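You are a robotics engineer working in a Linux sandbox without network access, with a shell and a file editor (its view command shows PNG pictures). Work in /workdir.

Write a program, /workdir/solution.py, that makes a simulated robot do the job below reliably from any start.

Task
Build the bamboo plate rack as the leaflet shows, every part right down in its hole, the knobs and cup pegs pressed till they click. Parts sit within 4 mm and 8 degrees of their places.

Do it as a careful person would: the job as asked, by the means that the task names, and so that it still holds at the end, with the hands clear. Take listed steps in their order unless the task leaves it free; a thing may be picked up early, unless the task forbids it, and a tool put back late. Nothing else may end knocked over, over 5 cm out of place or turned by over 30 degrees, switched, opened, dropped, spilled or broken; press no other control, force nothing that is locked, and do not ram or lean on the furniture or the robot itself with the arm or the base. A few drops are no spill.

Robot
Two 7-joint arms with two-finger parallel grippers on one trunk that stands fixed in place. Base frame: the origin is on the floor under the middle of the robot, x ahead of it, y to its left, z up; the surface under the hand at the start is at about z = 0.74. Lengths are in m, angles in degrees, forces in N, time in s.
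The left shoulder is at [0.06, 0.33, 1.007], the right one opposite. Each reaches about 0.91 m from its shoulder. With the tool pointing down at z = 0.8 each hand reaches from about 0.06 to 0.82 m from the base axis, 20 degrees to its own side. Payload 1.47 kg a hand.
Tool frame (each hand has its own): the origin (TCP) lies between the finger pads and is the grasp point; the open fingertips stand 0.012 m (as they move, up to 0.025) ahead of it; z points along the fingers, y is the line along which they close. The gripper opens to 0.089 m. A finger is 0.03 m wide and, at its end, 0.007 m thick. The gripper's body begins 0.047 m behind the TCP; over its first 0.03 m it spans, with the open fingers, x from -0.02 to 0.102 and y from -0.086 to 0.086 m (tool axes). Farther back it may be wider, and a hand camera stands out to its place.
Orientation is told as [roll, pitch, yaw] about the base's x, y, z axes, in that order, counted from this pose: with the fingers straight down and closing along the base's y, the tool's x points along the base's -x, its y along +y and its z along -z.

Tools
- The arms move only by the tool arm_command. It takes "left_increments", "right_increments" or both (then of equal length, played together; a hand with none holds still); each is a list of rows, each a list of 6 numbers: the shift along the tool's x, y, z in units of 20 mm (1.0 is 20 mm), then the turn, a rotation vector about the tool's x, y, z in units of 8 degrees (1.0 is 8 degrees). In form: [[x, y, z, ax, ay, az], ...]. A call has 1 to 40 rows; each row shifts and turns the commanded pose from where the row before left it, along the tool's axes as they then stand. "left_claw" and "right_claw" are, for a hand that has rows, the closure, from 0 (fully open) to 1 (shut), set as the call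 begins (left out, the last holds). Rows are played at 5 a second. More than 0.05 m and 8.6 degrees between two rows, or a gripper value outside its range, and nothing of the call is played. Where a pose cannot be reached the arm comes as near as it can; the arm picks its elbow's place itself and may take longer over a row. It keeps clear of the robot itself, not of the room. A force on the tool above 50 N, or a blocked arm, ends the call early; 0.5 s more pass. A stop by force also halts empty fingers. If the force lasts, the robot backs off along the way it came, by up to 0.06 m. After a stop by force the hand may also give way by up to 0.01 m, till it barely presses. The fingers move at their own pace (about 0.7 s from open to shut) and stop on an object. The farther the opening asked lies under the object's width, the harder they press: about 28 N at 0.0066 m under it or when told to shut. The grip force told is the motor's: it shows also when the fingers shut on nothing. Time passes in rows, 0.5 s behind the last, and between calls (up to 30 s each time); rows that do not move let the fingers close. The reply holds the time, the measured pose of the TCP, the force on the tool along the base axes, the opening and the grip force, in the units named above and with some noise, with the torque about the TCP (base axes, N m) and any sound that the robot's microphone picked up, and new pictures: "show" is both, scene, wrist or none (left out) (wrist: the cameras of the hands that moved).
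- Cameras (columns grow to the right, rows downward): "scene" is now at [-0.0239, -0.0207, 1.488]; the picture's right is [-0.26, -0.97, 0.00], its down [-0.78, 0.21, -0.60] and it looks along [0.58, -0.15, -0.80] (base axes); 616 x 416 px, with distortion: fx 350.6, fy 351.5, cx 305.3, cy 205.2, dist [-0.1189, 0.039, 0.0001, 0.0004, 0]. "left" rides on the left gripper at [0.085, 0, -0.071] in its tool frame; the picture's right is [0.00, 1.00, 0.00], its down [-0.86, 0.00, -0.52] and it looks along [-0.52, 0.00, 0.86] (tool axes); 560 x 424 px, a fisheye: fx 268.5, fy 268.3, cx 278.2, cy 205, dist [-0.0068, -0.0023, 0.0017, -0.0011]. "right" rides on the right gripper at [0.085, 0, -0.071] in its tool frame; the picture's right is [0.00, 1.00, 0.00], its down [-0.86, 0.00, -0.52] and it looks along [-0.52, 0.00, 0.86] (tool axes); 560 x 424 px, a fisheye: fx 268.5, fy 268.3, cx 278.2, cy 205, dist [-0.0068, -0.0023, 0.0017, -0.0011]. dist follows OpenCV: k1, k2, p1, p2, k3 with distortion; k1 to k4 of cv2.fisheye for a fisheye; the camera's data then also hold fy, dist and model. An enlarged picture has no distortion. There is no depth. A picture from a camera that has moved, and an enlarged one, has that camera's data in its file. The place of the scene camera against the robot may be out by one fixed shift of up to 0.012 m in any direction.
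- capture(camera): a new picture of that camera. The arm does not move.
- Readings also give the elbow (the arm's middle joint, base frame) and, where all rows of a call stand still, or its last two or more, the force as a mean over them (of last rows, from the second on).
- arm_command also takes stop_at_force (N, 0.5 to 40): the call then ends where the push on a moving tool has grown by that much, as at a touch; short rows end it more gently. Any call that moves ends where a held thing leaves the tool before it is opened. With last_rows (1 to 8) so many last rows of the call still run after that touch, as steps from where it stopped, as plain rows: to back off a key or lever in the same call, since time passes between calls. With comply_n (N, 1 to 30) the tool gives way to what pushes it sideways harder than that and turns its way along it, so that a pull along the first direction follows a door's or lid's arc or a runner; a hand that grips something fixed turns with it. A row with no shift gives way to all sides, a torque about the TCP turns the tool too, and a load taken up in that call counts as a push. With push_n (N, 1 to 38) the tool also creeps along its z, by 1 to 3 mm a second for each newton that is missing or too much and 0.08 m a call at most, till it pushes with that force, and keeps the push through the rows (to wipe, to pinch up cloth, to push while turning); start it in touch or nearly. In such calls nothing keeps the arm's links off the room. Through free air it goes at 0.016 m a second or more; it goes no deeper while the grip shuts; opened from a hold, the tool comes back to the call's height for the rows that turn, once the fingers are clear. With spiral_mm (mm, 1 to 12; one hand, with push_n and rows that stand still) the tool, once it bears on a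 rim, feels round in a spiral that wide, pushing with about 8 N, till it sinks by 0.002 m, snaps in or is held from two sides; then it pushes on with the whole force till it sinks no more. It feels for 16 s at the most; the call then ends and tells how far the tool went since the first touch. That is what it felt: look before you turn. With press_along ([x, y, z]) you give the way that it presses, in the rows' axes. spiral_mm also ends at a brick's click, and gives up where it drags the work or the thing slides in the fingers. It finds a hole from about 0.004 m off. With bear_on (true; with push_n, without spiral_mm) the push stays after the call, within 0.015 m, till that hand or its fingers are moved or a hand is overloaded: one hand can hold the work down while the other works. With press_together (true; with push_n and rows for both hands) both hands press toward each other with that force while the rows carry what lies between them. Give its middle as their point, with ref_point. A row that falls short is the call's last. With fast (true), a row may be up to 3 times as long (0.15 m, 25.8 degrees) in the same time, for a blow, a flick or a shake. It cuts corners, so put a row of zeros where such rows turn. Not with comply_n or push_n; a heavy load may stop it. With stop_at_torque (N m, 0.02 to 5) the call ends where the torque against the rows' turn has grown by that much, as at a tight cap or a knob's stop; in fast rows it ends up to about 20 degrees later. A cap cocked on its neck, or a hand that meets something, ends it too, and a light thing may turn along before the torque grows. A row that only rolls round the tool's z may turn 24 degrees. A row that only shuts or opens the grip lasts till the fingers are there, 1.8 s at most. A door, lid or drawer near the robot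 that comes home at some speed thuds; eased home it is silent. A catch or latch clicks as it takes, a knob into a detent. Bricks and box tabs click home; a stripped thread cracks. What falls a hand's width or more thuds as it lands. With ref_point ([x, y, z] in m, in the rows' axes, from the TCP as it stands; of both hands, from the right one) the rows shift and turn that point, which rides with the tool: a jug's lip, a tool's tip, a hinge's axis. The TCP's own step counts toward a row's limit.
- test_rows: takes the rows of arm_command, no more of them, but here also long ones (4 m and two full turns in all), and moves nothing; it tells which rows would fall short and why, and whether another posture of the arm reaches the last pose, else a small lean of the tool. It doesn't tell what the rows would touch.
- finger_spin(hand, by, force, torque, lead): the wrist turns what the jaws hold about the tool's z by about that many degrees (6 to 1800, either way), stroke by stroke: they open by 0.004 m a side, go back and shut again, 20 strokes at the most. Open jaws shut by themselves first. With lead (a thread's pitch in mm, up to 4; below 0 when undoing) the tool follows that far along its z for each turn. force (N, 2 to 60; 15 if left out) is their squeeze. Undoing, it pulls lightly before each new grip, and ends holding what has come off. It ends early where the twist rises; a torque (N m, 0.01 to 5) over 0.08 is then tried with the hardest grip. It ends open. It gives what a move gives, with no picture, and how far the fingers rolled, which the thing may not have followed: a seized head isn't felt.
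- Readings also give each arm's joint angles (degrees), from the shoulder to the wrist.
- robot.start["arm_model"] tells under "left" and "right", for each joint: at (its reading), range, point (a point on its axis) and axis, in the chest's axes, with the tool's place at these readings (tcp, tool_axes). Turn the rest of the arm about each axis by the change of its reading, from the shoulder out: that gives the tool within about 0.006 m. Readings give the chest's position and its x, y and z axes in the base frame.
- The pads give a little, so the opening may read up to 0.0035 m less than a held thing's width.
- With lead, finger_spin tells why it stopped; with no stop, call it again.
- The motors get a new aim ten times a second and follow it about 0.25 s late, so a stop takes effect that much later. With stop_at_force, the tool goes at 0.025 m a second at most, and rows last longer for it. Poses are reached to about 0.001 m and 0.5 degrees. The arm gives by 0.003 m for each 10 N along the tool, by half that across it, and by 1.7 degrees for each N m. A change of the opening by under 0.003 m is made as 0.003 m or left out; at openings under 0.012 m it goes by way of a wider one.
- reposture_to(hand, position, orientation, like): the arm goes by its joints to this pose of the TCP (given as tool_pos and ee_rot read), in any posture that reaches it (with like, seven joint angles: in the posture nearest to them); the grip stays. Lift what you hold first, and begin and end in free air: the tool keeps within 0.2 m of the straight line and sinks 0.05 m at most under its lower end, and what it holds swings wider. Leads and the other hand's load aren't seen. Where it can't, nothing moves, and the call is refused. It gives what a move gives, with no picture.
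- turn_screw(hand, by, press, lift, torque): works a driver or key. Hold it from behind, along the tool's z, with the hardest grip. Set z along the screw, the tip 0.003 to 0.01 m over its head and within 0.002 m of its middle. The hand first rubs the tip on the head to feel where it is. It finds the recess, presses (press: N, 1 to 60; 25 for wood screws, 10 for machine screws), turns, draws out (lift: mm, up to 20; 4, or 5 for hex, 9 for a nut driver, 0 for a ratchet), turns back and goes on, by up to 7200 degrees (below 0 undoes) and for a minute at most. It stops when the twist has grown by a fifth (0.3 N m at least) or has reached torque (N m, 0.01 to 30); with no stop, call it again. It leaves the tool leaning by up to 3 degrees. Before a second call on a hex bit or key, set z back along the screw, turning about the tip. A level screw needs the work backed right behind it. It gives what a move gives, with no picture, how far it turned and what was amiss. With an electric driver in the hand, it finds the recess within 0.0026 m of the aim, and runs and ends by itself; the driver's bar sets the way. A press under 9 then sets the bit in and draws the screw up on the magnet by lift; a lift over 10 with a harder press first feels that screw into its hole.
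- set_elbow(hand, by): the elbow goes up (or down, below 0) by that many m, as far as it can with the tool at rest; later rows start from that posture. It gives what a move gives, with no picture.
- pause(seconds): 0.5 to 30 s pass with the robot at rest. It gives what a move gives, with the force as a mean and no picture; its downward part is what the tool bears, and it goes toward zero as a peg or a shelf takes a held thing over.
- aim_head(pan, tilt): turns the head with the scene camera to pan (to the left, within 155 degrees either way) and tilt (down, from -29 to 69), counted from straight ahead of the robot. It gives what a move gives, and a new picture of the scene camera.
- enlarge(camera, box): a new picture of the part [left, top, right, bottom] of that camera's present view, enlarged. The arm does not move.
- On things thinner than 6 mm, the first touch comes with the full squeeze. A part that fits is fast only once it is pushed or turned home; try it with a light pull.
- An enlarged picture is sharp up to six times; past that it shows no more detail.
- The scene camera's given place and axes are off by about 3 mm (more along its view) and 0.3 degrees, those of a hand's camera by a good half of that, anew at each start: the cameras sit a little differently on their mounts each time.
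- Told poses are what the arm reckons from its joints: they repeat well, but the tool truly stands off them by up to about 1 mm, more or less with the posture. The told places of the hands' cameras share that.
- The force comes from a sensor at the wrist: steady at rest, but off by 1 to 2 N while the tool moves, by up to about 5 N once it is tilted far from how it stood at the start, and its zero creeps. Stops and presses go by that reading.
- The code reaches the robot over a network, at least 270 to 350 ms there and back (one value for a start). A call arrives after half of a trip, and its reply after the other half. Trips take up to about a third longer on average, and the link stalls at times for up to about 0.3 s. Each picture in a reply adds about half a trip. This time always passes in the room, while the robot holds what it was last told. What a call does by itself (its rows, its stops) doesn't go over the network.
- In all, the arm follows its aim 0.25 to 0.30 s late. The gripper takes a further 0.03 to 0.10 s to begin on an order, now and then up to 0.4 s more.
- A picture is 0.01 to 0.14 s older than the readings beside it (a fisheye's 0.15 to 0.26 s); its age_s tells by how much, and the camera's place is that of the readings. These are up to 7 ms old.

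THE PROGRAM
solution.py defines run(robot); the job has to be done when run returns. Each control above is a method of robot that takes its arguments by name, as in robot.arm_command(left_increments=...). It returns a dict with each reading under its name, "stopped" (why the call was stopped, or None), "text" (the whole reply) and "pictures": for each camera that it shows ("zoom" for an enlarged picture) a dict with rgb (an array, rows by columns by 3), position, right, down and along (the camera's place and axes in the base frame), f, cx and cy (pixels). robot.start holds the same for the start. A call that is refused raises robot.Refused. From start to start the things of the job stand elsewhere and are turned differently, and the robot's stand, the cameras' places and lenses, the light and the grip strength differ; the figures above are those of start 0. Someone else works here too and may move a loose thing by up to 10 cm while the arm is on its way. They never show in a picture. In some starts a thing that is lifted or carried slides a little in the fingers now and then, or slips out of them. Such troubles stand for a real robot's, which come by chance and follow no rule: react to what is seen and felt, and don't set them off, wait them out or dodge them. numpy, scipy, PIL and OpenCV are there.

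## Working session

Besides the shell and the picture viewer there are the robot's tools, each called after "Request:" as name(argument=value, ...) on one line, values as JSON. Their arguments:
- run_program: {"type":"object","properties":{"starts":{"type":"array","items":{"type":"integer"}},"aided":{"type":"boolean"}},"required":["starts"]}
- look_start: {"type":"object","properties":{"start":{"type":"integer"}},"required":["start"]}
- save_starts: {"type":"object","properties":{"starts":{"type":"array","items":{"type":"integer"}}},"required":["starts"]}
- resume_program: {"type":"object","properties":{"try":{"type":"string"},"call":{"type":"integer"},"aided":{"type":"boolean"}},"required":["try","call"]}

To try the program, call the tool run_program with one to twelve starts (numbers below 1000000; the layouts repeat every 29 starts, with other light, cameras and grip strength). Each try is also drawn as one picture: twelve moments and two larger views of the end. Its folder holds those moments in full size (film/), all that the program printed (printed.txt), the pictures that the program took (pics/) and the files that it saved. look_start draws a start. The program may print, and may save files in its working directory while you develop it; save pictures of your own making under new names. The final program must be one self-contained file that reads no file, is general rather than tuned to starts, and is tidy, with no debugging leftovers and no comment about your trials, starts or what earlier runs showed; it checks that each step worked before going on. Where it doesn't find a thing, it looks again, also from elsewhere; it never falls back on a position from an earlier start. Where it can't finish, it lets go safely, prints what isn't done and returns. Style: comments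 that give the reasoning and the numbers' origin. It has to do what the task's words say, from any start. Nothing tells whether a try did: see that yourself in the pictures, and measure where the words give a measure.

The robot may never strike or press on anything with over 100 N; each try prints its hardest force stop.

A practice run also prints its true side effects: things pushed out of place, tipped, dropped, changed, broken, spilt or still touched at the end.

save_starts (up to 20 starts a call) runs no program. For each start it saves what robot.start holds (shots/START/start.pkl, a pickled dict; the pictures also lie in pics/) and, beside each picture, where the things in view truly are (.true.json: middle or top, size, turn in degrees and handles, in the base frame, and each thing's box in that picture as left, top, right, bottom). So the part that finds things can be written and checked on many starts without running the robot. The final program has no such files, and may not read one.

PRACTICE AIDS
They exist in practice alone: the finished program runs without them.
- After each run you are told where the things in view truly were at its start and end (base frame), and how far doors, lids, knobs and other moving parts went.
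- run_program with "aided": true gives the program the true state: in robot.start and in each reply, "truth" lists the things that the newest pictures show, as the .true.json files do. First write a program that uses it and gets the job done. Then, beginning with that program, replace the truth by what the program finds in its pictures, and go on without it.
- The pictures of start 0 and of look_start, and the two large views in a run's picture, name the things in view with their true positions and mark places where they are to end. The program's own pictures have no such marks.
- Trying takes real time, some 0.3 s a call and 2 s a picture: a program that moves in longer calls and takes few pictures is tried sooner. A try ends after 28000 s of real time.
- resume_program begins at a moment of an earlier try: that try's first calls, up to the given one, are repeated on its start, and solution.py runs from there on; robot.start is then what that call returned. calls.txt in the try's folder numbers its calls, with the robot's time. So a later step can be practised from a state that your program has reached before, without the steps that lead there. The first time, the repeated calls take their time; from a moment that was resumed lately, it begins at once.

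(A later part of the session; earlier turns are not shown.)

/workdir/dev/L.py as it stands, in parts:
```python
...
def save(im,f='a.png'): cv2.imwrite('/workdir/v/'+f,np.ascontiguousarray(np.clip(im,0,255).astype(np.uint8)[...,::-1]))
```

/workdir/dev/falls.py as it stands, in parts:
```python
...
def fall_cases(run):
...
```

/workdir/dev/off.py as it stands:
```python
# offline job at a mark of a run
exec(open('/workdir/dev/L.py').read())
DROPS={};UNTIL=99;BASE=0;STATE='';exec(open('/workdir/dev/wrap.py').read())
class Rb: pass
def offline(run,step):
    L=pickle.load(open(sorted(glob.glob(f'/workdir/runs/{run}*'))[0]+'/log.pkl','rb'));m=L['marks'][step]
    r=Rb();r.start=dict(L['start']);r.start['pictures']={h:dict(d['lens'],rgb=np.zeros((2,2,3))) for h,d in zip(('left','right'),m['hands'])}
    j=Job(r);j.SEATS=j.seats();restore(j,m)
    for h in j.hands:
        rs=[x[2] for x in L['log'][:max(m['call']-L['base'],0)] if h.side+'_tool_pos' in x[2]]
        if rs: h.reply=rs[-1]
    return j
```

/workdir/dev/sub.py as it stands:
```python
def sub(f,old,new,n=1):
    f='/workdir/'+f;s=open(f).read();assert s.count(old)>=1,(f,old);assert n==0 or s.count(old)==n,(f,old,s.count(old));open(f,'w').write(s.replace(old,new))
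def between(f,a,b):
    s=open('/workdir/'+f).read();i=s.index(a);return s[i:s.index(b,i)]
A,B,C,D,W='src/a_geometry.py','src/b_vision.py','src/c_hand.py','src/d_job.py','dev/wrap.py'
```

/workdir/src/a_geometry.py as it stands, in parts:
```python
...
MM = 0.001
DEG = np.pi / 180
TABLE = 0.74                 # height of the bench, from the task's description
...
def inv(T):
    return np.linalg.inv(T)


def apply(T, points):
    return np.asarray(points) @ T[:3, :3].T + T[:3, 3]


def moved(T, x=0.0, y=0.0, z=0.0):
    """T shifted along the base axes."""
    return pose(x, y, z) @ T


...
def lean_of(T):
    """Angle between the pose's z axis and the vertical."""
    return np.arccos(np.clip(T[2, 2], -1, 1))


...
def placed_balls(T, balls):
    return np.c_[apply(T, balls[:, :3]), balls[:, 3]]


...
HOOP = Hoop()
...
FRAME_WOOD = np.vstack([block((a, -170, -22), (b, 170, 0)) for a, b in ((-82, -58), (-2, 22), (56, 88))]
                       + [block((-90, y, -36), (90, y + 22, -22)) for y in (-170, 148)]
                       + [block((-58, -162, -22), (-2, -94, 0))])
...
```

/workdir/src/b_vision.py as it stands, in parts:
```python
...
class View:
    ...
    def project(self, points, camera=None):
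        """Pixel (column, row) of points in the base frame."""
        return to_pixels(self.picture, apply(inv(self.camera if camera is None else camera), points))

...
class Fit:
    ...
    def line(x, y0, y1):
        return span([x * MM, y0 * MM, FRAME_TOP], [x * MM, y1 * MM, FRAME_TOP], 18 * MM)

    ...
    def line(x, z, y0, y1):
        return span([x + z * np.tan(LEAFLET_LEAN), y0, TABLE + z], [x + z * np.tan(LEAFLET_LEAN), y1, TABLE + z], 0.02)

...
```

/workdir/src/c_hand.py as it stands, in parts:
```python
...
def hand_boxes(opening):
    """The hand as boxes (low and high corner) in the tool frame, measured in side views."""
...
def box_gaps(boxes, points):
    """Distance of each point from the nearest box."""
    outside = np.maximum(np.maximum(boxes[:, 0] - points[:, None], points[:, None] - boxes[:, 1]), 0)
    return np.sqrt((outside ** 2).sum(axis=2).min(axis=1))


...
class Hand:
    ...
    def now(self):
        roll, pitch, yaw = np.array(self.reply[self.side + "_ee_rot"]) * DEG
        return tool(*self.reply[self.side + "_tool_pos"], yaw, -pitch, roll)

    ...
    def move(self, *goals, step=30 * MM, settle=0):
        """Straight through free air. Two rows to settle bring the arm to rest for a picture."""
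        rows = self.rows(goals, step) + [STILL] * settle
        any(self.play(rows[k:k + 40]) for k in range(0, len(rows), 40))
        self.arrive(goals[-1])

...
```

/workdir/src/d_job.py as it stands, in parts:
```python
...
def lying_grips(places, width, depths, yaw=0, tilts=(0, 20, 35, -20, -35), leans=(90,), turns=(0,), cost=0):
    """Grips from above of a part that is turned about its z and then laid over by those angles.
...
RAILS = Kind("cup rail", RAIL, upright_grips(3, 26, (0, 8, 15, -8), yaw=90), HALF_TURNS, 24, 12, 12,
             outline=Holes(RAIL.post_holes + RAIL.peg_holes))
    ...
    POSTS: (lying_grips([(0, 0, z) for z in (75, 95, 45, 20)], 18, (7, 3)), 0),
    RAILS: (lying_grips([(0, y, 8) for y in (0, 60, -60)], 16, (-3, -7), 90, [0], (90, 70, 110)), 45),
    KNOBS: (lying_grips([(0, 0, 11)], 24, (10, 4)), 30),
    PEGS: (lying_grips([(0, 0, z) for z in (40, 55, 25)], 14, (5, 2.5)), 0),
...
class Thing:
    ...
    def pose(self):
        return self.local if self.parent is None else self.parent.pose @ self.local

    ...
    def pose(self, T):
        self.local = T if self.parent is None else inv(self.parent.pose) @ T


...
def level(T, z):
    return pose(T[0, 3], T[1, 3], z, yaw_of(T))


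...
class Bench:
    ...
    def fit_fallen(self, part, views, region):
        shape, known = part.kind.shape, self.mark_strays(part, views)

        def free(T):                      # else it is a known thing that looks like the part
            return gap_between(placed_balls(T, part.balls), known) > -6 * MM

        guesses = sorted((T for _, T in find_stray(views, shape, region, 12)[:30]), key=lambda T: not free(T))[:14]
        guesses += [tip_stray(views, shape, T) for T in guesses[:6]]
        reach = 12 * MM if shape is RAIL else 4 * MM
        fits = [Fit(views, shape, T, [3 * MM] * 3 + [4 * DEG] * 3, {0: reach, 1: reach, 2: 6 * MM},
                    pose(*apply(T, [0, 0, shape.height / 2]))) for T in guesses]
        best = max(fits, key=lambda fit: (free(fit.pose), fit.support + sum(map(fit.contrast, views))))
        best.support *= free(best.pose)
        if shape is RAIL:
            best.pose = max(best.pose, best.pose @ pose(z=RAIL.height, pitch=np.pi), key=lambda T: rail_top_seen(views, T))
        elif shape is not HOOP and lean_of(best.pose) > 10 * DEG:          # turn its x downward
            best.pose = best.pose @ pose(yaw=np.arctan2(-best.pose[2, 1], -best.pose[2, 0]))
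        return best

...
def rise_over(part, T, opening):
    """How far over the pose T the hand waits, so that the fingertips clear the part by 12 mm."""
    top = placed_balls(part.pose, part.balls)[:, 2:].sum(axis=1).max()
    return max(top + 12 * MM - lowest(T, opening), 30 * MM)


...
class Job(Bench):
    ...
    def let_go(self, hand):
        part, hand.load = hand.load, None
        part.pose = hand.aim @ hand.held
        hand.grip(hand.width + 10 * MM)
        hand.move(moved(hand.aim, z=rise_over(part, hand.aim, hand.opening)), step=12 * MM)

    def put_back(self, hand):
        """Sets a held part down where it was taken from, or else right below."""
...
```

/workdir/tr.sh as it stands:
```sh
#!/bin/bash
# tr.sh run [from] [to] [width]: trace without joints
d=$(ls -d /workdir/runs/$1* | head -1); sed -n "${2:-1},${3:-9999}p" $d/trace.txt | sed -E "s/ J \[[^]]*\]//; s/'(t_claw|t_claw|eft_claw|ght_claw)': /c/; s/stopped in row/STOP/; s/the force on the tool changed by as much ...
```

```bash
cd /workdir && ./tr.sh 025 1 200 170 | grep -v -E "enlarge|capture|,1.0[0-9]*\] " | head -60; ./tr.sh 020_start14 | grep -E "TROUBLE|====" | head -20 | tail -7
```

```text
89 t=204.6 r n=2 [0.4657,0.0108,0.9023] [-0.2,0.0,86.1] F [-0.3,0.2,-0.4] w 0.0 20.3 c1.0 
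      miss [0.05 -1.16 0.30 | -0.30 -0.00 0.16]
   fallen 19 [0.4479,0.0117,0.7544] lean 90 c[80,82,78] s0.95
   truth [(cup rail,[0.448,0.011,0.753],90)]
==== step 2 cup rail call 100
   righting left cost 6.0 lean at take 20 stop [0.414 0.029 0.746] 45
101 t=244.0 l n=0 [0.441,0.0722,0.8104] [19.8,-0.2,-92.5] F [0.4,-0.1,0.1] w 0.0887 0.0  
102 t=245.8 l n=3 [0.441,0.0722,0.8105] [19.8,-0.2,-92.5] F [0.3,0.0,0.0] w 0.0335 0.1 c0.62 
103 t=246.9 l n=1 [0.4411,0.0722,0.8026] [19.8,-0.1,-92.5] F [0.3,0.1,0.3] w 0.0335 0.1 c0.62 
104 t=250.4 l n=13 [0.441,0.0723,0.7774] [19.8,-0.2,-92.5] F [0.2,0.1,0.1] w 0.0335 0.1 at_force: 3,c0.62 
105 t=252.3 l n=3 [0.4414,0.0718,0.7804] [20.0,-0.3,-92.5] F [0.0,1.7,6.0] w 0.0173 28.0 c1.0 
106 t=253.9 l n=3 [0.4403,0.0722,0.7926] [19.7,-0.1,-92.5] F [0.4,0.0,-0.7] w 0.0165 27.5 c1.0 
107 t=255.9 l n=4 [0.4405,0.0722,0.8897] [19.8,-0.1,-92.5] F [0.1,0.0,-1.0] w 0.0165 27.9 c1.0 
108 t=260.1 l n=0 [0.4053,-0.0315,0.8889] [-25.0,0.1,85.7] F [0.1,0.1,-0.9] w 0.0165 28.2  
109 t=262.0 l n=5 [0.4053,-0.0309,0.7993] [-25.0,0.1,85.8] F [0.2,0.0,-0.7] w 0.0165 28.4 c1.0 
110 t=265.4 l n=18 [0.4052,-0.031,0.7802] [-25.0,-0.2,85.8] F [0.1,-0.3,0.5] w 0.016 28.1 at_force: 3,c1.0 STOP 12 (left hand): 
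111 t=267.1 l n=3 [0.4052,-0.031,0.7803] [-25.0,-0.2,85.7] F [0.2,-0.1,0.2] w 0.0265 0.1 c0.71 
112 t=268.7 l n=3 [0.4052,-0.0308,0.8121] [-25.0,-0.2,85.8] F [0.1,0.1,0.0] w 0.0265 0.0 c0.71 
   fallen 19 [0.4295,0.0287,0.7515] lean 87 c[80,80,67] s0.83
   truth [(cup rail,[0.429,0.028,0.753],90)]
   righting left cost 0.0 lean at take 3 stop [ 0.409 -0.046  0.746] 45
122 t=300.7 l n=0 [0.4276,0.0288,0.8086] [3.4,-0.1,-94.8] F [0.2,0.2,0.2] w 0.0887 0.0  
123 t=302.5 l n=3 [0.4276,0.0288,0.8087] [3.4,-0.1,-94.9] F [0.1,0.2,0.2] w 0.0335 0.1 c0.62 
124 t=303.6 l n=1 [0.4277,0.0285,0.8012] [3.4,-0.1,-94.9] F [0.2,0.4,0.4] w 0.0335 0.1 c0.62 
125 t=307.1 l n=13 [0.4282,0.0289,0.7759] [3.4,-0.1,-94.9] F [0.3,0.1,0.6] w 0.0335 0.1 at_force: 3,c0.62 
126 t=309.0 l n=3 [0.428,0.0288,0.7762] [3.4,-0.1,-94.9] F [-0.2,0.3,1.3] w 0.016 27.6 c1.0 
127 t=310.6 l n=3 [0.428,0.0292,0.7908] [3.4,-0.1,-94.9] F [0.0,0.2,-0.4] w 0.016 27.9 c1.0 
128 t=312.6 l n=4 [0.4276,0.029,0.8884] [3.4,-0.1,-94.9] F [0.2,0.2,-0.8] w 0.016 27.8 c1.0 
129 t=321.8 l n=40 [0.4299,0.0261,0.8839] [-13.1,12.5,157.7] F [0.1,0.4,-0.6] w 0.016 27.7 c1.0 
130 t=330.7 l n=40 [0.4263,0.0036,0.8858] [-19.8,-25.1,55.0] F [0.3,0.3,-0.8] w 0.016 28.0 c1.0 
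131 t=339.6 l n=40 [0.4068,-0.0336,0.888] [38.4,-19.3,-67.1] F [0.3,0.2,-1.0] w 0.016 27.9 c1.0 
132 t=342.9 l n=12 [0.3975,-0.0455,0.8879] [45.1,0.0,-94.3] F [0.0,0.2,-1.1] w 0.016 27.2 c1.0 
133 t=344.9 l n=6 [0.3977,-0.046,0.7939] [45.1,-0.1,-94.2] F [0.1,0.3,-1.0] w 0.016 28.0 c1.0 
134 t=348.7 l n=18 [0.3983,-0.0465,0.7707] [45.2,-0.1,-94.2] F [-0.6,0.5,0.8] w 0.016 27.9 at_force: 3,c1.0 STOP 15 (left hand): 
135 t=350.4 l n=3 [0.3982,-0.0457,0.7711] [45.2,-0.1,-94.2] F [0.0,-0.6,1.4] w 0.026 0.1 c0.71 
136 t=352.1 l n=4 [0.3978,-0.0454,0.809] [45.0,0.0,-94.2] F [-0.2,0.1,-0.4] w 0.0265 0.0 c0.71 
137 t=355.0 l n=0 [0.3937,0.314,0.9809] [38.8,-12.4,-11.1] F [0.6,1.1,0.2] w 0.0265 0.1  
   fallen 0 [0.4229,-0.0493,0.7555] lean 92 c[80,80,79] s0.98
   truth [(cup rail,[0.424,-0.049,0.753],90)]
   righting right cost 0.1 lean at take 2 stop [0.414 0.029 0.746] 45
149 t=391.5 r n=0 [0.4242,-0.0491,0.813] [2.6,0.0,85.8] F [-0.4,0.2,0.4] w 0.0887 0.1  
150 t=393.4 r n=3 [0.4241,-0.0493,0.8131] [2.6,0.0,85.9] F [-0.3,0.1,0.5] w 0.0345 0.0 c0.62 
151 t=394.5 r n=1 [0.4243,-0.0492,0.8046] [2.6,0.0,85.9] F [-0.2,0.3,0.8] w 0.034 0.0 c0.62 
152 t=398.0 r n=13 [0.4245,-0.049,0.7806] [2.6,0.0,85.9] F [-0.3,0.3,0.4] w 0.034 0.1 at_force: 3,c0.62 
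153 t=399.7 r n=3 [0.4244,-0.0492,0.7796] [2.6,0.0,85.9] F [-0.3,0.3,0.6] w 0.0165 27.7 c1.0 
154 t=401.1 r n=3 [0.425,-0.0498,0.795] [2.5,0.0,85.8] F [-0.1,0.3,-0.4] w 0.0165 28.0 c1.0 
155 t=403.2 r n=4 [0.4242,-0.0493,0.8919] [2.6,0.1,85.9] F [0.0,-0.1,-0.9] w 0.0165 27.7 c1.0 
156 t=412.4 r n=40 [0.4253,-0.0497,0.8829] [12.1,8.3,-170.1] F [-0.5,0.5,0.0] w 0.016 27.4 c1.0 
157 t=421.3 r n=40 [0.4261,-0.0285,0.8847] [18.6,-22.3,-69.5] F [-0.4,0.9,0.0] w 0.016 28.0 c1.0 
158 t=430.2 r n=40 [0.4138,0.0118,0.8895] [-34.7,-23.2,49.3] F [-0.4,1.2,-0.3] w 0.016 27.9 c1.0 
159 t=434.3 r n=16 [0.4027,0.0305,0.8905] [-44.8,0.0,85.8] F [-0.4,1.5,-0.3] w 0.016 27.6 c1.0 
160 t=436.4 r n=6 [0.4027,0.0306,0.7948] [-44.8,0.0,85.7] F [-0.1,1.5,-0.3] w 0.016 28.4 c1.0 
161 t=439.7 r n=18 [0.4033,0.0315,0.7759] [-44.8,0.0,85.7] F [-0.2,1.4,0.4] w 0.016 27.4 at_force: 3,c1.0 STOP 13 (right hand): 
162 t=441.4 r n=3 [0.4027,0.0304,0.7753] [-44.8,0.0,85.7] F [-0.6,1.2,0.5] w 0.0265 0.1 c0.71 
163 t=443.1 r n=4 [0.4027,0.0303,0.813] [-44.8,0.0,85.7] F [-0.4,1.5,0.4] w 0.0265 0.0 c0.71 
164 t=445.9 r n=0 [0.44,-0.3112,0.9758] [-36.7,-10.4,7.4] F [-0.3,0.8,1.8] w 0.0265 0.1  
   fallen 3 [0.4142,0.0326,0.7512] lean 2 c[80,81,80] s0.96
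   truth [(cup rail,[0.414,0.031,0.748],0)]
176 t=476.1 l n=0 [0.4151,0.033,0.8221] [-2.5,-8.2,-94.1] F [0.0,-0.4,0.5] w 0.0887 0.1  
177 t=477.7 l n=3 [0.415,0.0326,0.8016] [-2.4,-8.2,-94.1] F [0.2,-0.4,0.6] w 0.044 0.0 c0.5 
==== step 12 hoop call 339
==== step 13 hoop call 359
==== step 14 hoop call 393
!!!! TROUBLE the hoop has slipped out of the fingers
!!!! TROUBLE the rack isnt where it was
!!!! TROUBLE the rack isnt where it was
!!!! TROUBLE the rack isnt where it was
```

```bash
cd /workdir && cat > /tmp/e.py <<'E'
exec(open('/workdir/dev/sub.py').read())
sub(D,'''    RAILS: (lying_grips([(0, y, 8) for y in (0, 60, -60)], 16, (-3, -7), 90, [0], (90, 70, 110)), 45),
''','''    RAILS: (lying_grips([(0, y, 8) for y in (0, 60, -60)], 16, (-3, -7), 90, [0])
            + lying_grips([(0, y, 8) for y in (0, 60, -60)], 16, (-3, -7), 90, [0], (70, 110), cost=np.inf), 45),
''')
sub(D,'''        hand.move(moved(hand.aim, z=rise_over(part, hand.aim, hand.opening)), step=12 * MM)

    def put_back''','''        back = hand.aim @ pose(z=-25 * MM)            # a leaning part slides off the lower finger
        hand.move(back, moved(back, z=rise_over(part, back, hand.opening)), step=8 * MM)

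    def put_back''')
sub(D,'''        elif shape is not HOOP and lean_of(best.pose) > 10 * DEG:          # turn its x downward
            best.pose = best.pose @ pose(yaw=np.arctan2(-best.pose[2, 1], -best.pose[2, 0]))
''','''        if lean_of(best.pose) < 6 * DEG and abs(best.pose[2, 3] - TABLE) < 5 * MM:
            best.pose = level(best.pose, TABLE)
        elif isinstance(shape, Turned):   # turn its x downward
            best.pose = best.pose @ pose(yaw=np.arctan2(-best.pose[2, 1], -best.pose[2, 0]))
''')
E
python3 /tmp/e.py; SLIP=404 python3 build.py 15 020_start14 14
```

```text
resume 020_start14 call 404
```

Request:
resume_program(try="020_start14", call=404, aided=true)

```text
start 14: the program ran to its end; ended at 1235 s after 132 calls; force stops 0; side effects: none; picture: runs/026_start14/film.png
truly, at the start (base frame, m): plate rack frame middle [0.564, -0.098, 0.758], turned -97.0 degrees; plate hoop middle [0.395, 0.199, 0.791], turned -4.0 degrees; plate hoop middle [0.435, 0.196, 0.791], turned -4.0 degrees; plate hoop middle [0.475, 0.193, 0.791], turned -4.0 degrees; plate hoop middle [0.515, 0.191, 0.791], turned -4.0 degrees; plate hoop middle [0.555, 0.188, 0.791], turned -4.0 degrees; plate hoop middle [0.595, 0.185, 0.791], turned -4.0 degrees; plate hoop middle [0.635, 0.182, 0.791], turned -4.0 degrees; cup rail middle [0.415, -0.151, 0.748], turned -91.0 degrees; rack post middle [0.643, -0.4, 0.813], turned -92.0 degrees; rack post middle [0.641, -0.46, 0.813], turned -92.0 degrees; spoon pot middle [0.427, -0.502, 0.782], turned -150.0 degrees; post knob middle [0.561, -0.334, 0.751], turned 77.0 degrees; post knob middle [0.489, -0.325, 0.751], turned -78.0 degrees; cup peg middle [0.583, -0.398, 0.787], turned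 -92.0 degrees; cup peg middle [0.581, -0.457, 0.787], turned -92.0 degrees
truly, at the end (base frame, m): plate rack frame middle [0.563, -0.098, 0.758], turned -97.0 degrees; plate hoop middle [0.525, -0.164, 0.807], turned -97.0 degrees; plate hoop middle [0.529, -0.128, 0.807], turned -97.0 degrees; plate hoop middle [0.534, -0.092, 0.807], turned -97.0 degrees; plate hoop middle [0.538, -0.056, 0.807], turned -97.0 degrees; plate hoop middle [0.542, -0.021, 0.807], turned -97.0 degrees; plate hoop middle [0.423, 0.069, 0.744], turned 38.0 degrees; plate hoop middle [0.635, 0.182, 0.791], turned -4.0 degrees; cup rail middle [0.634, -0.107, 0.876], turned -97.0 degrees; rack post middle [0.652, 0.042, 0.825], turned -52.0 degrees; rack post middle [0.617, -0.256, 0.825], turned -7.0 degrees; spoon pot middle [0.427, -0.502, 0.782], turned -150.0 degrees; post knob middle [0.617, -0.256, 0.895], turned 145.0 degrees; post knob middle [0.652, 0.042, 0.895], turned -36.0 degrees; cup peg middle [0.623, -0.199, 0.911], turned 23.0 degrees; cup peg middle [0.638, -0.076, 0.911], turned 23.0 degrees
Trying again: the fingers met something on their way to the hoop.
Trying again: the fingers met something on their way to the hoop.
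Trying again: the fingers met something on their way to the hoop.
Trying again: the fingers met something on their way to the hoop.
Stopped: the fingers met something on their way to the hoop.
Not fitted: hoop, hoop, pot
fhoop91 fhoop90 fhoop89 fhoop89 fhoop90 fhoop89 t=1235
```

```bash
cd /workdir && ./tr.sh 026 1 200 170 | grep -v -E "enlarge|capture|,1.0[0-9]*\] " | head -42; python3 -c "
import cv2,glob,numpy as np
f=sorted(glob.glob('/workdir/runs/026*/fallen*'))[:2];cv2.imwrite('/workdir/v/a.png',np.vstack([cv2.imread(x) for x in f]))"
```

```text
   fallen 3 [0.5488,0.0208,0.7803] lean 91 c[59,54,62] s0.82
   truth [(plate hoop,[0.547,0.021,0.78],90)]
==== step 14 hoop call 413
   righting left cost 0.9 lean at take 1 stop [0.378 0.075 0.744] 90
414 t=833.0 l n=0 [0.5143,0.0535,0.8332] [-0.6,0.9,-99.7] F [0.1,0.3,0.5] w 0.0889 0.0  
415 t=835.1 l n=3 [0.5141,0.0535,0.8334] [-0.5,0.9,-99.8] F [0.0,0.3,0.5] w 0.0262 0.1 c0.71 
416 t=836.2 l n=1 [0.5144,0.0531,0.8257] [-0.5,0.9,-99.8] F [0.4,0.3,0.2] w 0.0262 0.1 c0.71 
417 t=839.7 l n=13 [0.5139,0.0533,0.8008] [-0.5,0.9,-99.8] F [0.0,0.5,0.4] w 0.0262 0.1 at_force: 3,c0.71 
418 t=841.4 l n=3 [0.514,0.0528,0.8022] [-0.5,0.9,-99.8] F [-0.5,0.2,3.1] w 0.008 26.0 c1.0 
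419 t=843.0 l n=3 [0.5138,0.0535,0.8159] [-0.6,0.9,-99.8] F [0.2,0.2,0.2] w 0.008 25.8 c1.0 
420 t=844.7 l n=4 [0.5129,0.0537,0.9066] [-0.6,0.9,-99.8] F [-0.1,0.4,0.1] w 0.008 25.6 c1.0 
421 t=850.9 l n=0 [0.393,0.0333,0.9067] [0.0,-0.2,-6.7] F [0.1,0.4,0.2] w 0.008 26.2  
422 t=853.0 l n=6 [0.3932,0.0332,0.7894] [0.1,-0.3,-6.6] F [0.0,0.3,0.3] w 0.008 25.8 c1.0 
423 t=856.8 l n=18 [0.3936,0.0326,0.7654] [0.1,-0.2,-6.6] F [-0.1,0.4,0.6] w 0.008 25.6 at_force: 3,c1.0 STOP 15 (left hand): 
424 t=858.5 l n=3 [0.3937,0.0327,0.7657] [0.1,-0.2,-6.6] F [0.3,0.6,1.1] w 0.0175 0.0 c0.8 
425 t=861.0 l n=8 [0.3931,0.0332,0.8203] [0.0,-0.2,-6.6] F [0.5,0.3,0.5] w 0.0178 0.1 c0.8 
   fallen 17 [0.4231,0.0676,0.7448] lean 90 c[82,82,82] s0.95
   truth [(plate hoop,[0.423,0.069,0.744],90)]
   righting right cost 1.7 lean at take 1 stop [0.424 0.07  0.74 ] 0
437 t=911.1 r n=0 [0.3898,-0.2358,0.9997] [0.2,-0.5,-163.7] F [-0.3,0.2,-0.2] w 0.0234 0.1  
438 t=914.9 r n=0 [0.4656,0.0626,0.8549] [0.1,0.8,82.9] F [-0.4,0.2,-0.1] w 0.0234 0.0  
439 t=916.6 r n=4 [0.4653,0.0623,0.7971] [-0.1,0.8,82.9] F [-0.3,0.0,0.0] w 0.0269 0.1 c0.71 
440 t=917.8 r n=1 [0.4657,0.063,0.7898] [-0.1,0.8,82.9] F [-0.1,0.3,0.3] w 0.0269 0.0 c0.71 
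441 t=921.1 r n=13 [0.4654,0.0626,0.7716] [-0.1,0.8,82.9] F [-0.6,0.1,0.6] w 0.0269 0.1 at_force: 3,c0.71 STOP 12 (right hand): 
442 t=922.6 r n=3 [0.4654,0.0622,0.7975] [-0.1,0.8,82.9] F [-0.3,0.2,-0.1] w 0.0269 0.0 c0.71 
!!!! TROUBLE the fingers met something on their way to the hoop
444 t=924.8 r n=2 [0.4653,0.0621,0.8545] [-0.1,0.8,82.9] F [-0.3,0.0,-0.1] w 0.0269 0.0 c0.71 
445 t=928.6 r n=0 [0.3888,-0.235,0.9999] [-0.3,-0.1,-163.5] F [-0.3,0.1,0.1] w 0.0269 0.0  
   fallen 17 [0.423,0.0675,0.7445] lean 89 c[82,82,82] s0.95
   truth [(plate hoop,[0.423,0.069,0.744],90)]
   righting right cost 1.6 lean at take 1 stop [0.424 0.07  0.74 ] 0
459 t=986.8 r n=0 [0.3888,-0.2349,0.9997] [1.1,0.0,-163.7] F [-0.2,-0.3,0.1] w 0.0269 0.0  
460 t=990.7 r n=0 [0.4652,0.0624,0.8549] [-1.1,0.3,82.8] F [-0.2,-0.4,-0.1] w 0.0269 0.2  
461 t=992.4 r n=4 [0.4648,0.0626,0.7979] [-1.1,0.3,82.9] F [-0.3,-0.2,0.0] w 0.0269 0.1 c0.71 
462 t=993.5 r n=1 [0.4648,0.0629,0.7897] [-1.1,0.3,82.9] F [0.0,-0.2,-0.1] w 0.0269 0.1 c0.71 
463 t=996.9 r n=13 [0.4653,0.0624,0.7712] [-1.1,0.3,82.9] F [-0.3,-0.3,0.4] w 0.0269 0.1 at_force: 3,c0.71 STOP 12 (right hand): 
464 t=998.4 r n=3 [0.465,0.0623,0.7979] [-1.1,0.3,82.9] F [-0.2,-0.2,-0.1] w 0.0269 0.1 c0.71 
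!!!! TROUBLE the fingers met something on their way to the hoop
466 t=1000.6 r n=2 [0.4644,0.0619,0.8551] [-1.1,0.3,82.9] F [-0.1,-0.2,-0.1] w 0.0269 0.1 c0.71 
467 t=1004.5 r n=0 [0.3894,-0.2351,0.9988] [0.0,0.6,-163.6] F [-0.1,-0.2,0.0] w 0.0269 0.1  
   fallen 14 [0.423,0.0675,0.7449] lean 89 c[82,82,82] s0.94
   truth [(plate hoop,[0.423,0.069,0.744],90)]
```

View /workdir/v/a.png

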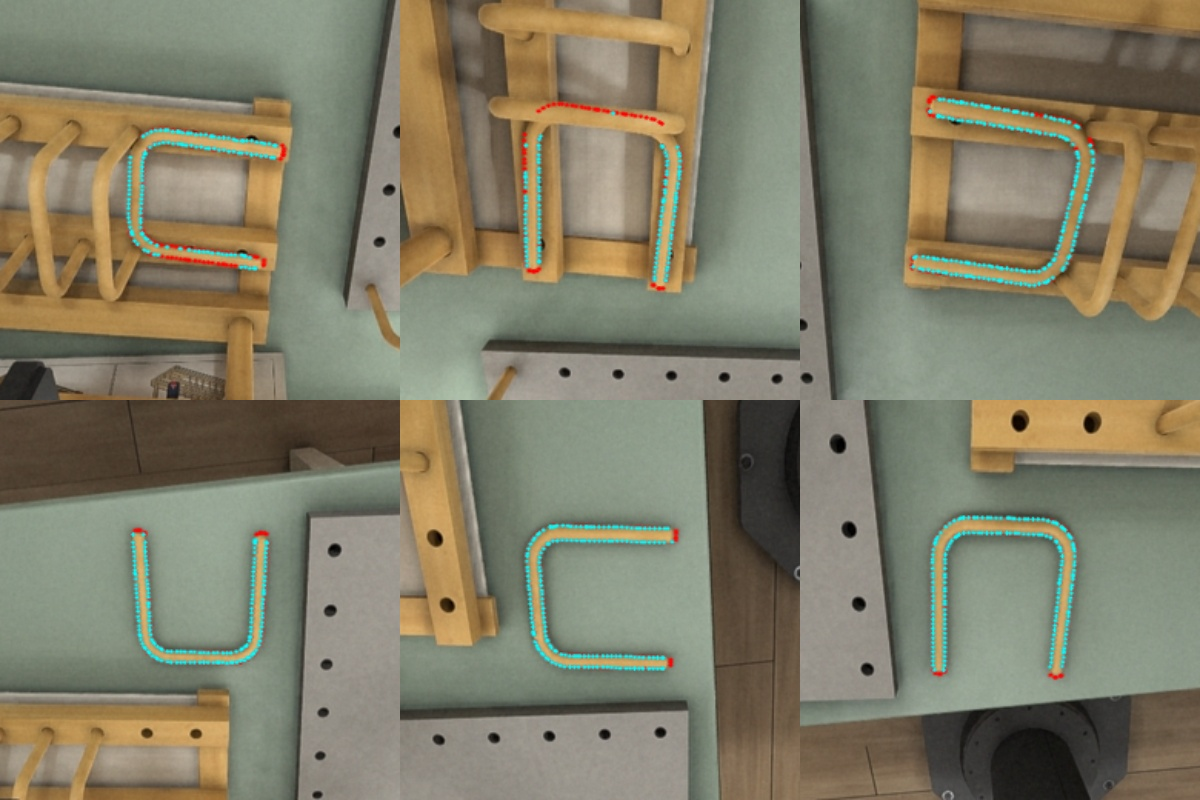

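```bash
cd /workdir && cat > solution.py <<'E'
import numpy as np, cv2
def run(robot):
    r=robot.capture(camera='right');a=r['pictures']['right']['rgb']
    b=robot.enlarge(camera='right',box=[160,130,400,370])['pictures']['zoom']['rgb']
    s=robot.capture(camera='scene')['pictures']['scene'];
    p=np.array([0.465,0.063,0.77])-s['position'];u=s['cx']+s['f']*(p@s['right'])/(p@s['along']);v=s['cy']+s['f']*(p@s['down'])/(p@s['along'])
    c=robot.enlarge(camera='scene',box=[int(u-50),int(v-50),int(u+50),int(v+50)])['pictures']['zoom']['rgb']
    cv2.imwrite('x.png',np.hstack([cv2.resize(np.asarray(i,np.uint8),(560,560)) for i in (b,c)])[...,::-1])
    for k in range(4):
        r=robot.arm_command(right_increments=[[0,0,0.1,0,0,0]]+[[0]*6]*3);print(r['right_tool_pos'],r['right_force'],r['right_moment'])
E
```

```text
(no output)
```

Request:
resume_program(try="026_start14", call=441)

```text
start 14: the program ran to its end; ended at 930 s after 8 calls; force stops 0; side effects: pr hoop5 on the floor; pr frame is still touched; picture: runs/027_start14/film.png
truly, at the start (base frame, m): plate rack frame middle [0.564, -0.098, 0.758], turned -97.0 degrees; plate hoop middle [0.395, 0.199, 0.791], turned -4.0 degrees; plate hoop middle [0.435, 0.196, 0.791], turned -4.0 degrees; plate hoop middle [0.475, 0.193, 0.791], turned -4.0 degrees; plate hoop middle [0.515, 0.191, 0.791], turned -4.0 degrees; plate hoop middle [0.555, 0.188, 0.791], turned -4.0 degrees; plate hoop middle [0.595, 0.185, 0.791], turned -4.0 degrees; plate hoop middle [0.635, 0.182, 0.791], turned -4.0 degrees; cup rail middle [0.415, -0.151, 0.748], turned -91.0 degrees; rack post middle [0.643, -0.4, 0.813], turned -92.0 degrees; rack post middle [0.641, -0.46, 0.813], turned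 -92.0 degrees; spoon pot middle [0.427, -0.502, 0.782], turned -150.0 degrees; post knob middle [0.561, -0.334, 0.751], turned 77.0 degrees; post knob middle [0.489, -0.325, 0.751], turned -78.0 degrees; cup peg middle [0.583, -0.398, 0.787], turned -92.0 degrees; cup peg middle [0.581, -0.457, 0.787], turned -92.0 degrees
truly, at the end (base frame, m): plate rack frame middle [0.563, -0.098, 0.758], turned -97.0 degrees; plate hoop middle [0.525, -0.164, 0.807], turned -97.0 degrees; plate hoop middle [0.529, -0.128, 0.807], turned -97.0 degrees; plate hoop middle [0.534, -0.092, 0.807], turned -97.0 degrees; plate hoop middle [0.538, -0.056, 0.807], turned -97.0 degrees; plate hoop middle [0.542, -0.021, 0.807], turned -97.0 degrees; plate hoop middle [0.171, 0.313, 0.004], turned 119.0 degrees; plate hoop middle [0.635, 0.182, 0.791], turned -4.0 degrees; cup rail middle [0.635, -0.107, 0.876], turned -97.0 degrees; rack post middle [0.652, 0.042, 0.825], turned -52.0 degrees; rack post middle [0.617, -0.256, 0.825], turned -7.0 degrees; spoon pot middle [0.427, -0.502, 0.782], turned -150.0 degrees; post knob middle [0.617, -0.256, 0.895], turned 145.0 degrees; post knob middle [0.652, 0.042, 0.895], turned -36.0 degrees; cup peg middle [0.623, -0.199, 0.911], turned 23.0 degrees; cup peg middle [0.638, -0.076, 0.911], turned 23.0 degrees
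[0.4658, 0.0632, 0.7716] [-1.5, -0.9, 3.5] [-0.03, -0.14, 0.0]
[0.4659, 0.0632, 0.7715] [-2.8, -1.3, 6.8] [-0.05, -0.21, -0.01]
[0.466, 0.0632, 0.7714] [-3.0, -2.5, 10.0] [-0.08, -0.27, -0.01]
[0.4673, 0.0631, 0.771] [-3.1, -3.8, 13.0] [-0.11, -0.34, -0.05]
```

```bash
cd /workdir && cp runs/027_start14/x.png v/a.png; python3 - <<'E'
import sys;sys.argv=sys.argv[:1]
exec(open('/workdir/dev/falls.py').read())
for i,(L,f,j,part,views,truth) in enumerate(fall_cases('026')):
    if i==1:
        T=now(L,441,'right');print(np.round(inv(j.frame.pose)@T,4));W=placed_balls(j.frame.pose,FRAME_WOOD);loc=apply(inv(T),W[:,:3])
        g=box_gaps(hand_boxes(0.0269),loc)-W[:,3];k=np.argsort(g)[:5];print(g[k],loc[k],FRAME_WOOD[k])
E
```

```text
[[-5.000e-03 -1.000e+00  7.000e-04 -1.184e-01]
 [-9.999e-01  5.000e-03 -1.350e-02  1.479e-01]
 [ 1.350e-02 -7.000e-04 -9.999e-01 -4.500e-03]
 [ 0.000e+00  0.000e+00  0.000e+00  1.000e+00]]
[0.00589408 0.00590265 0.0059238  0.00593694 0.00595352] [[-0.01452    -0.03034408  0.01928247]
 [-0.01458762 -0.03034036  0.02428201]
 [-0.00852062 -0.0303738   0.01936363]
 [-0.00858824 -0.03037007  0.02436317]
 [-0.00252125 -0.03040352  0.0194448 ]] [[-0.088  0.162 -0.024  0.003]
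 [-0.088  0.162 -0.029  0.003]
 [-0.088  0.156 -0.024  0.003]
 [-0.088  0.156 -0.029  0.003]
 [-0.088  0.15  -0.024  0.003]]
```

View /workdir/v/a.png

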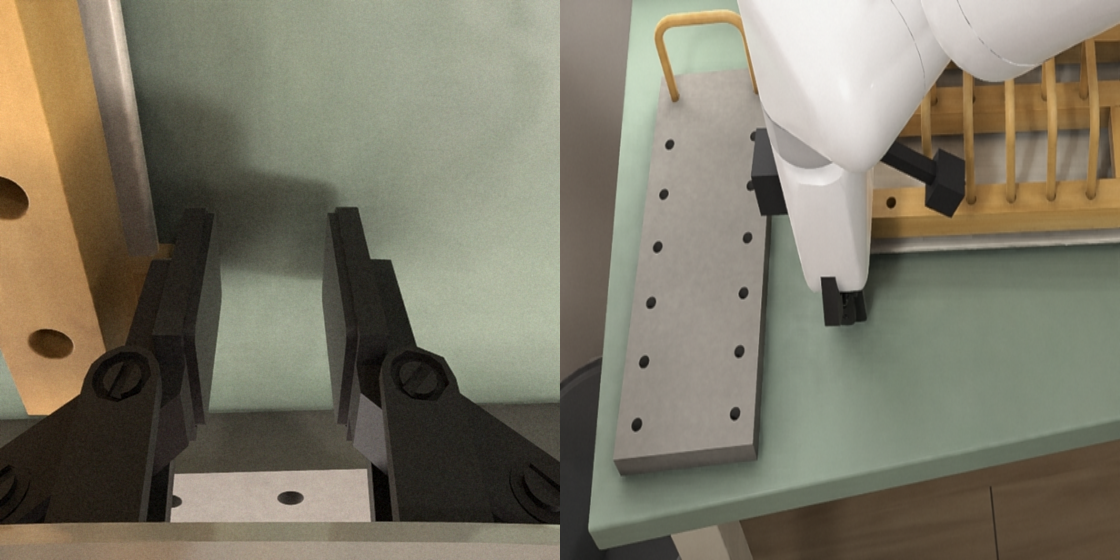

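```bash
cd /workdir && cat > dev/t30.py <<'E'
import sys;sys.argv=sys.argv[:1]
exec(open('/workdir/dev/falls.py').read())
def wire(im,v,F,lo,hi,sc,col):
    c=np.array(list(product(*zip(lo,hi))))*MM;p=(v.project(apply(F,c))+.5)*sc-.5
    for a in range(8):
        for b in range(a):
            if bin(a^b).count('1')==1: cv2.line(im,tuple((p[a]*16).astype(int).tolist()),tuple((p[b]*16).astype(int).tolist()),col,1,cv2.LINE_AA,4)
ims=[]
for i,(L,f,j,part,views,truth) in enumerate(fall_cases('026')):
    if i not in (1,2): continue
    for v in views:
        sc=4;im=cv2.resize(v.rgb.astype(np.uint8),None,fx=sc,fy=sc,interpolation=cv2.INTER_CUBIC);F=j.frame.pose
        wire(im,v,F,(-90,148,-36),(90,170,-22),sc,(255,0,0));wire(im,v,F,(-82,-170,-22),(-58,170,0),sc,(0,0,255))
        u,w=(v.project(apply(F,[-.08,.155,-.02]))*sc).astype(int);h=220
        ims.append(np.pad(im,((h,h),(h,h),(0,0)))[w:w+2*h,u:u+2*h])
save(np.vstack([np.hstack(ims[:3]),np.hstack(ims[3:])]))
E
python3 dev/t30.py
```

```text
(no output)
```

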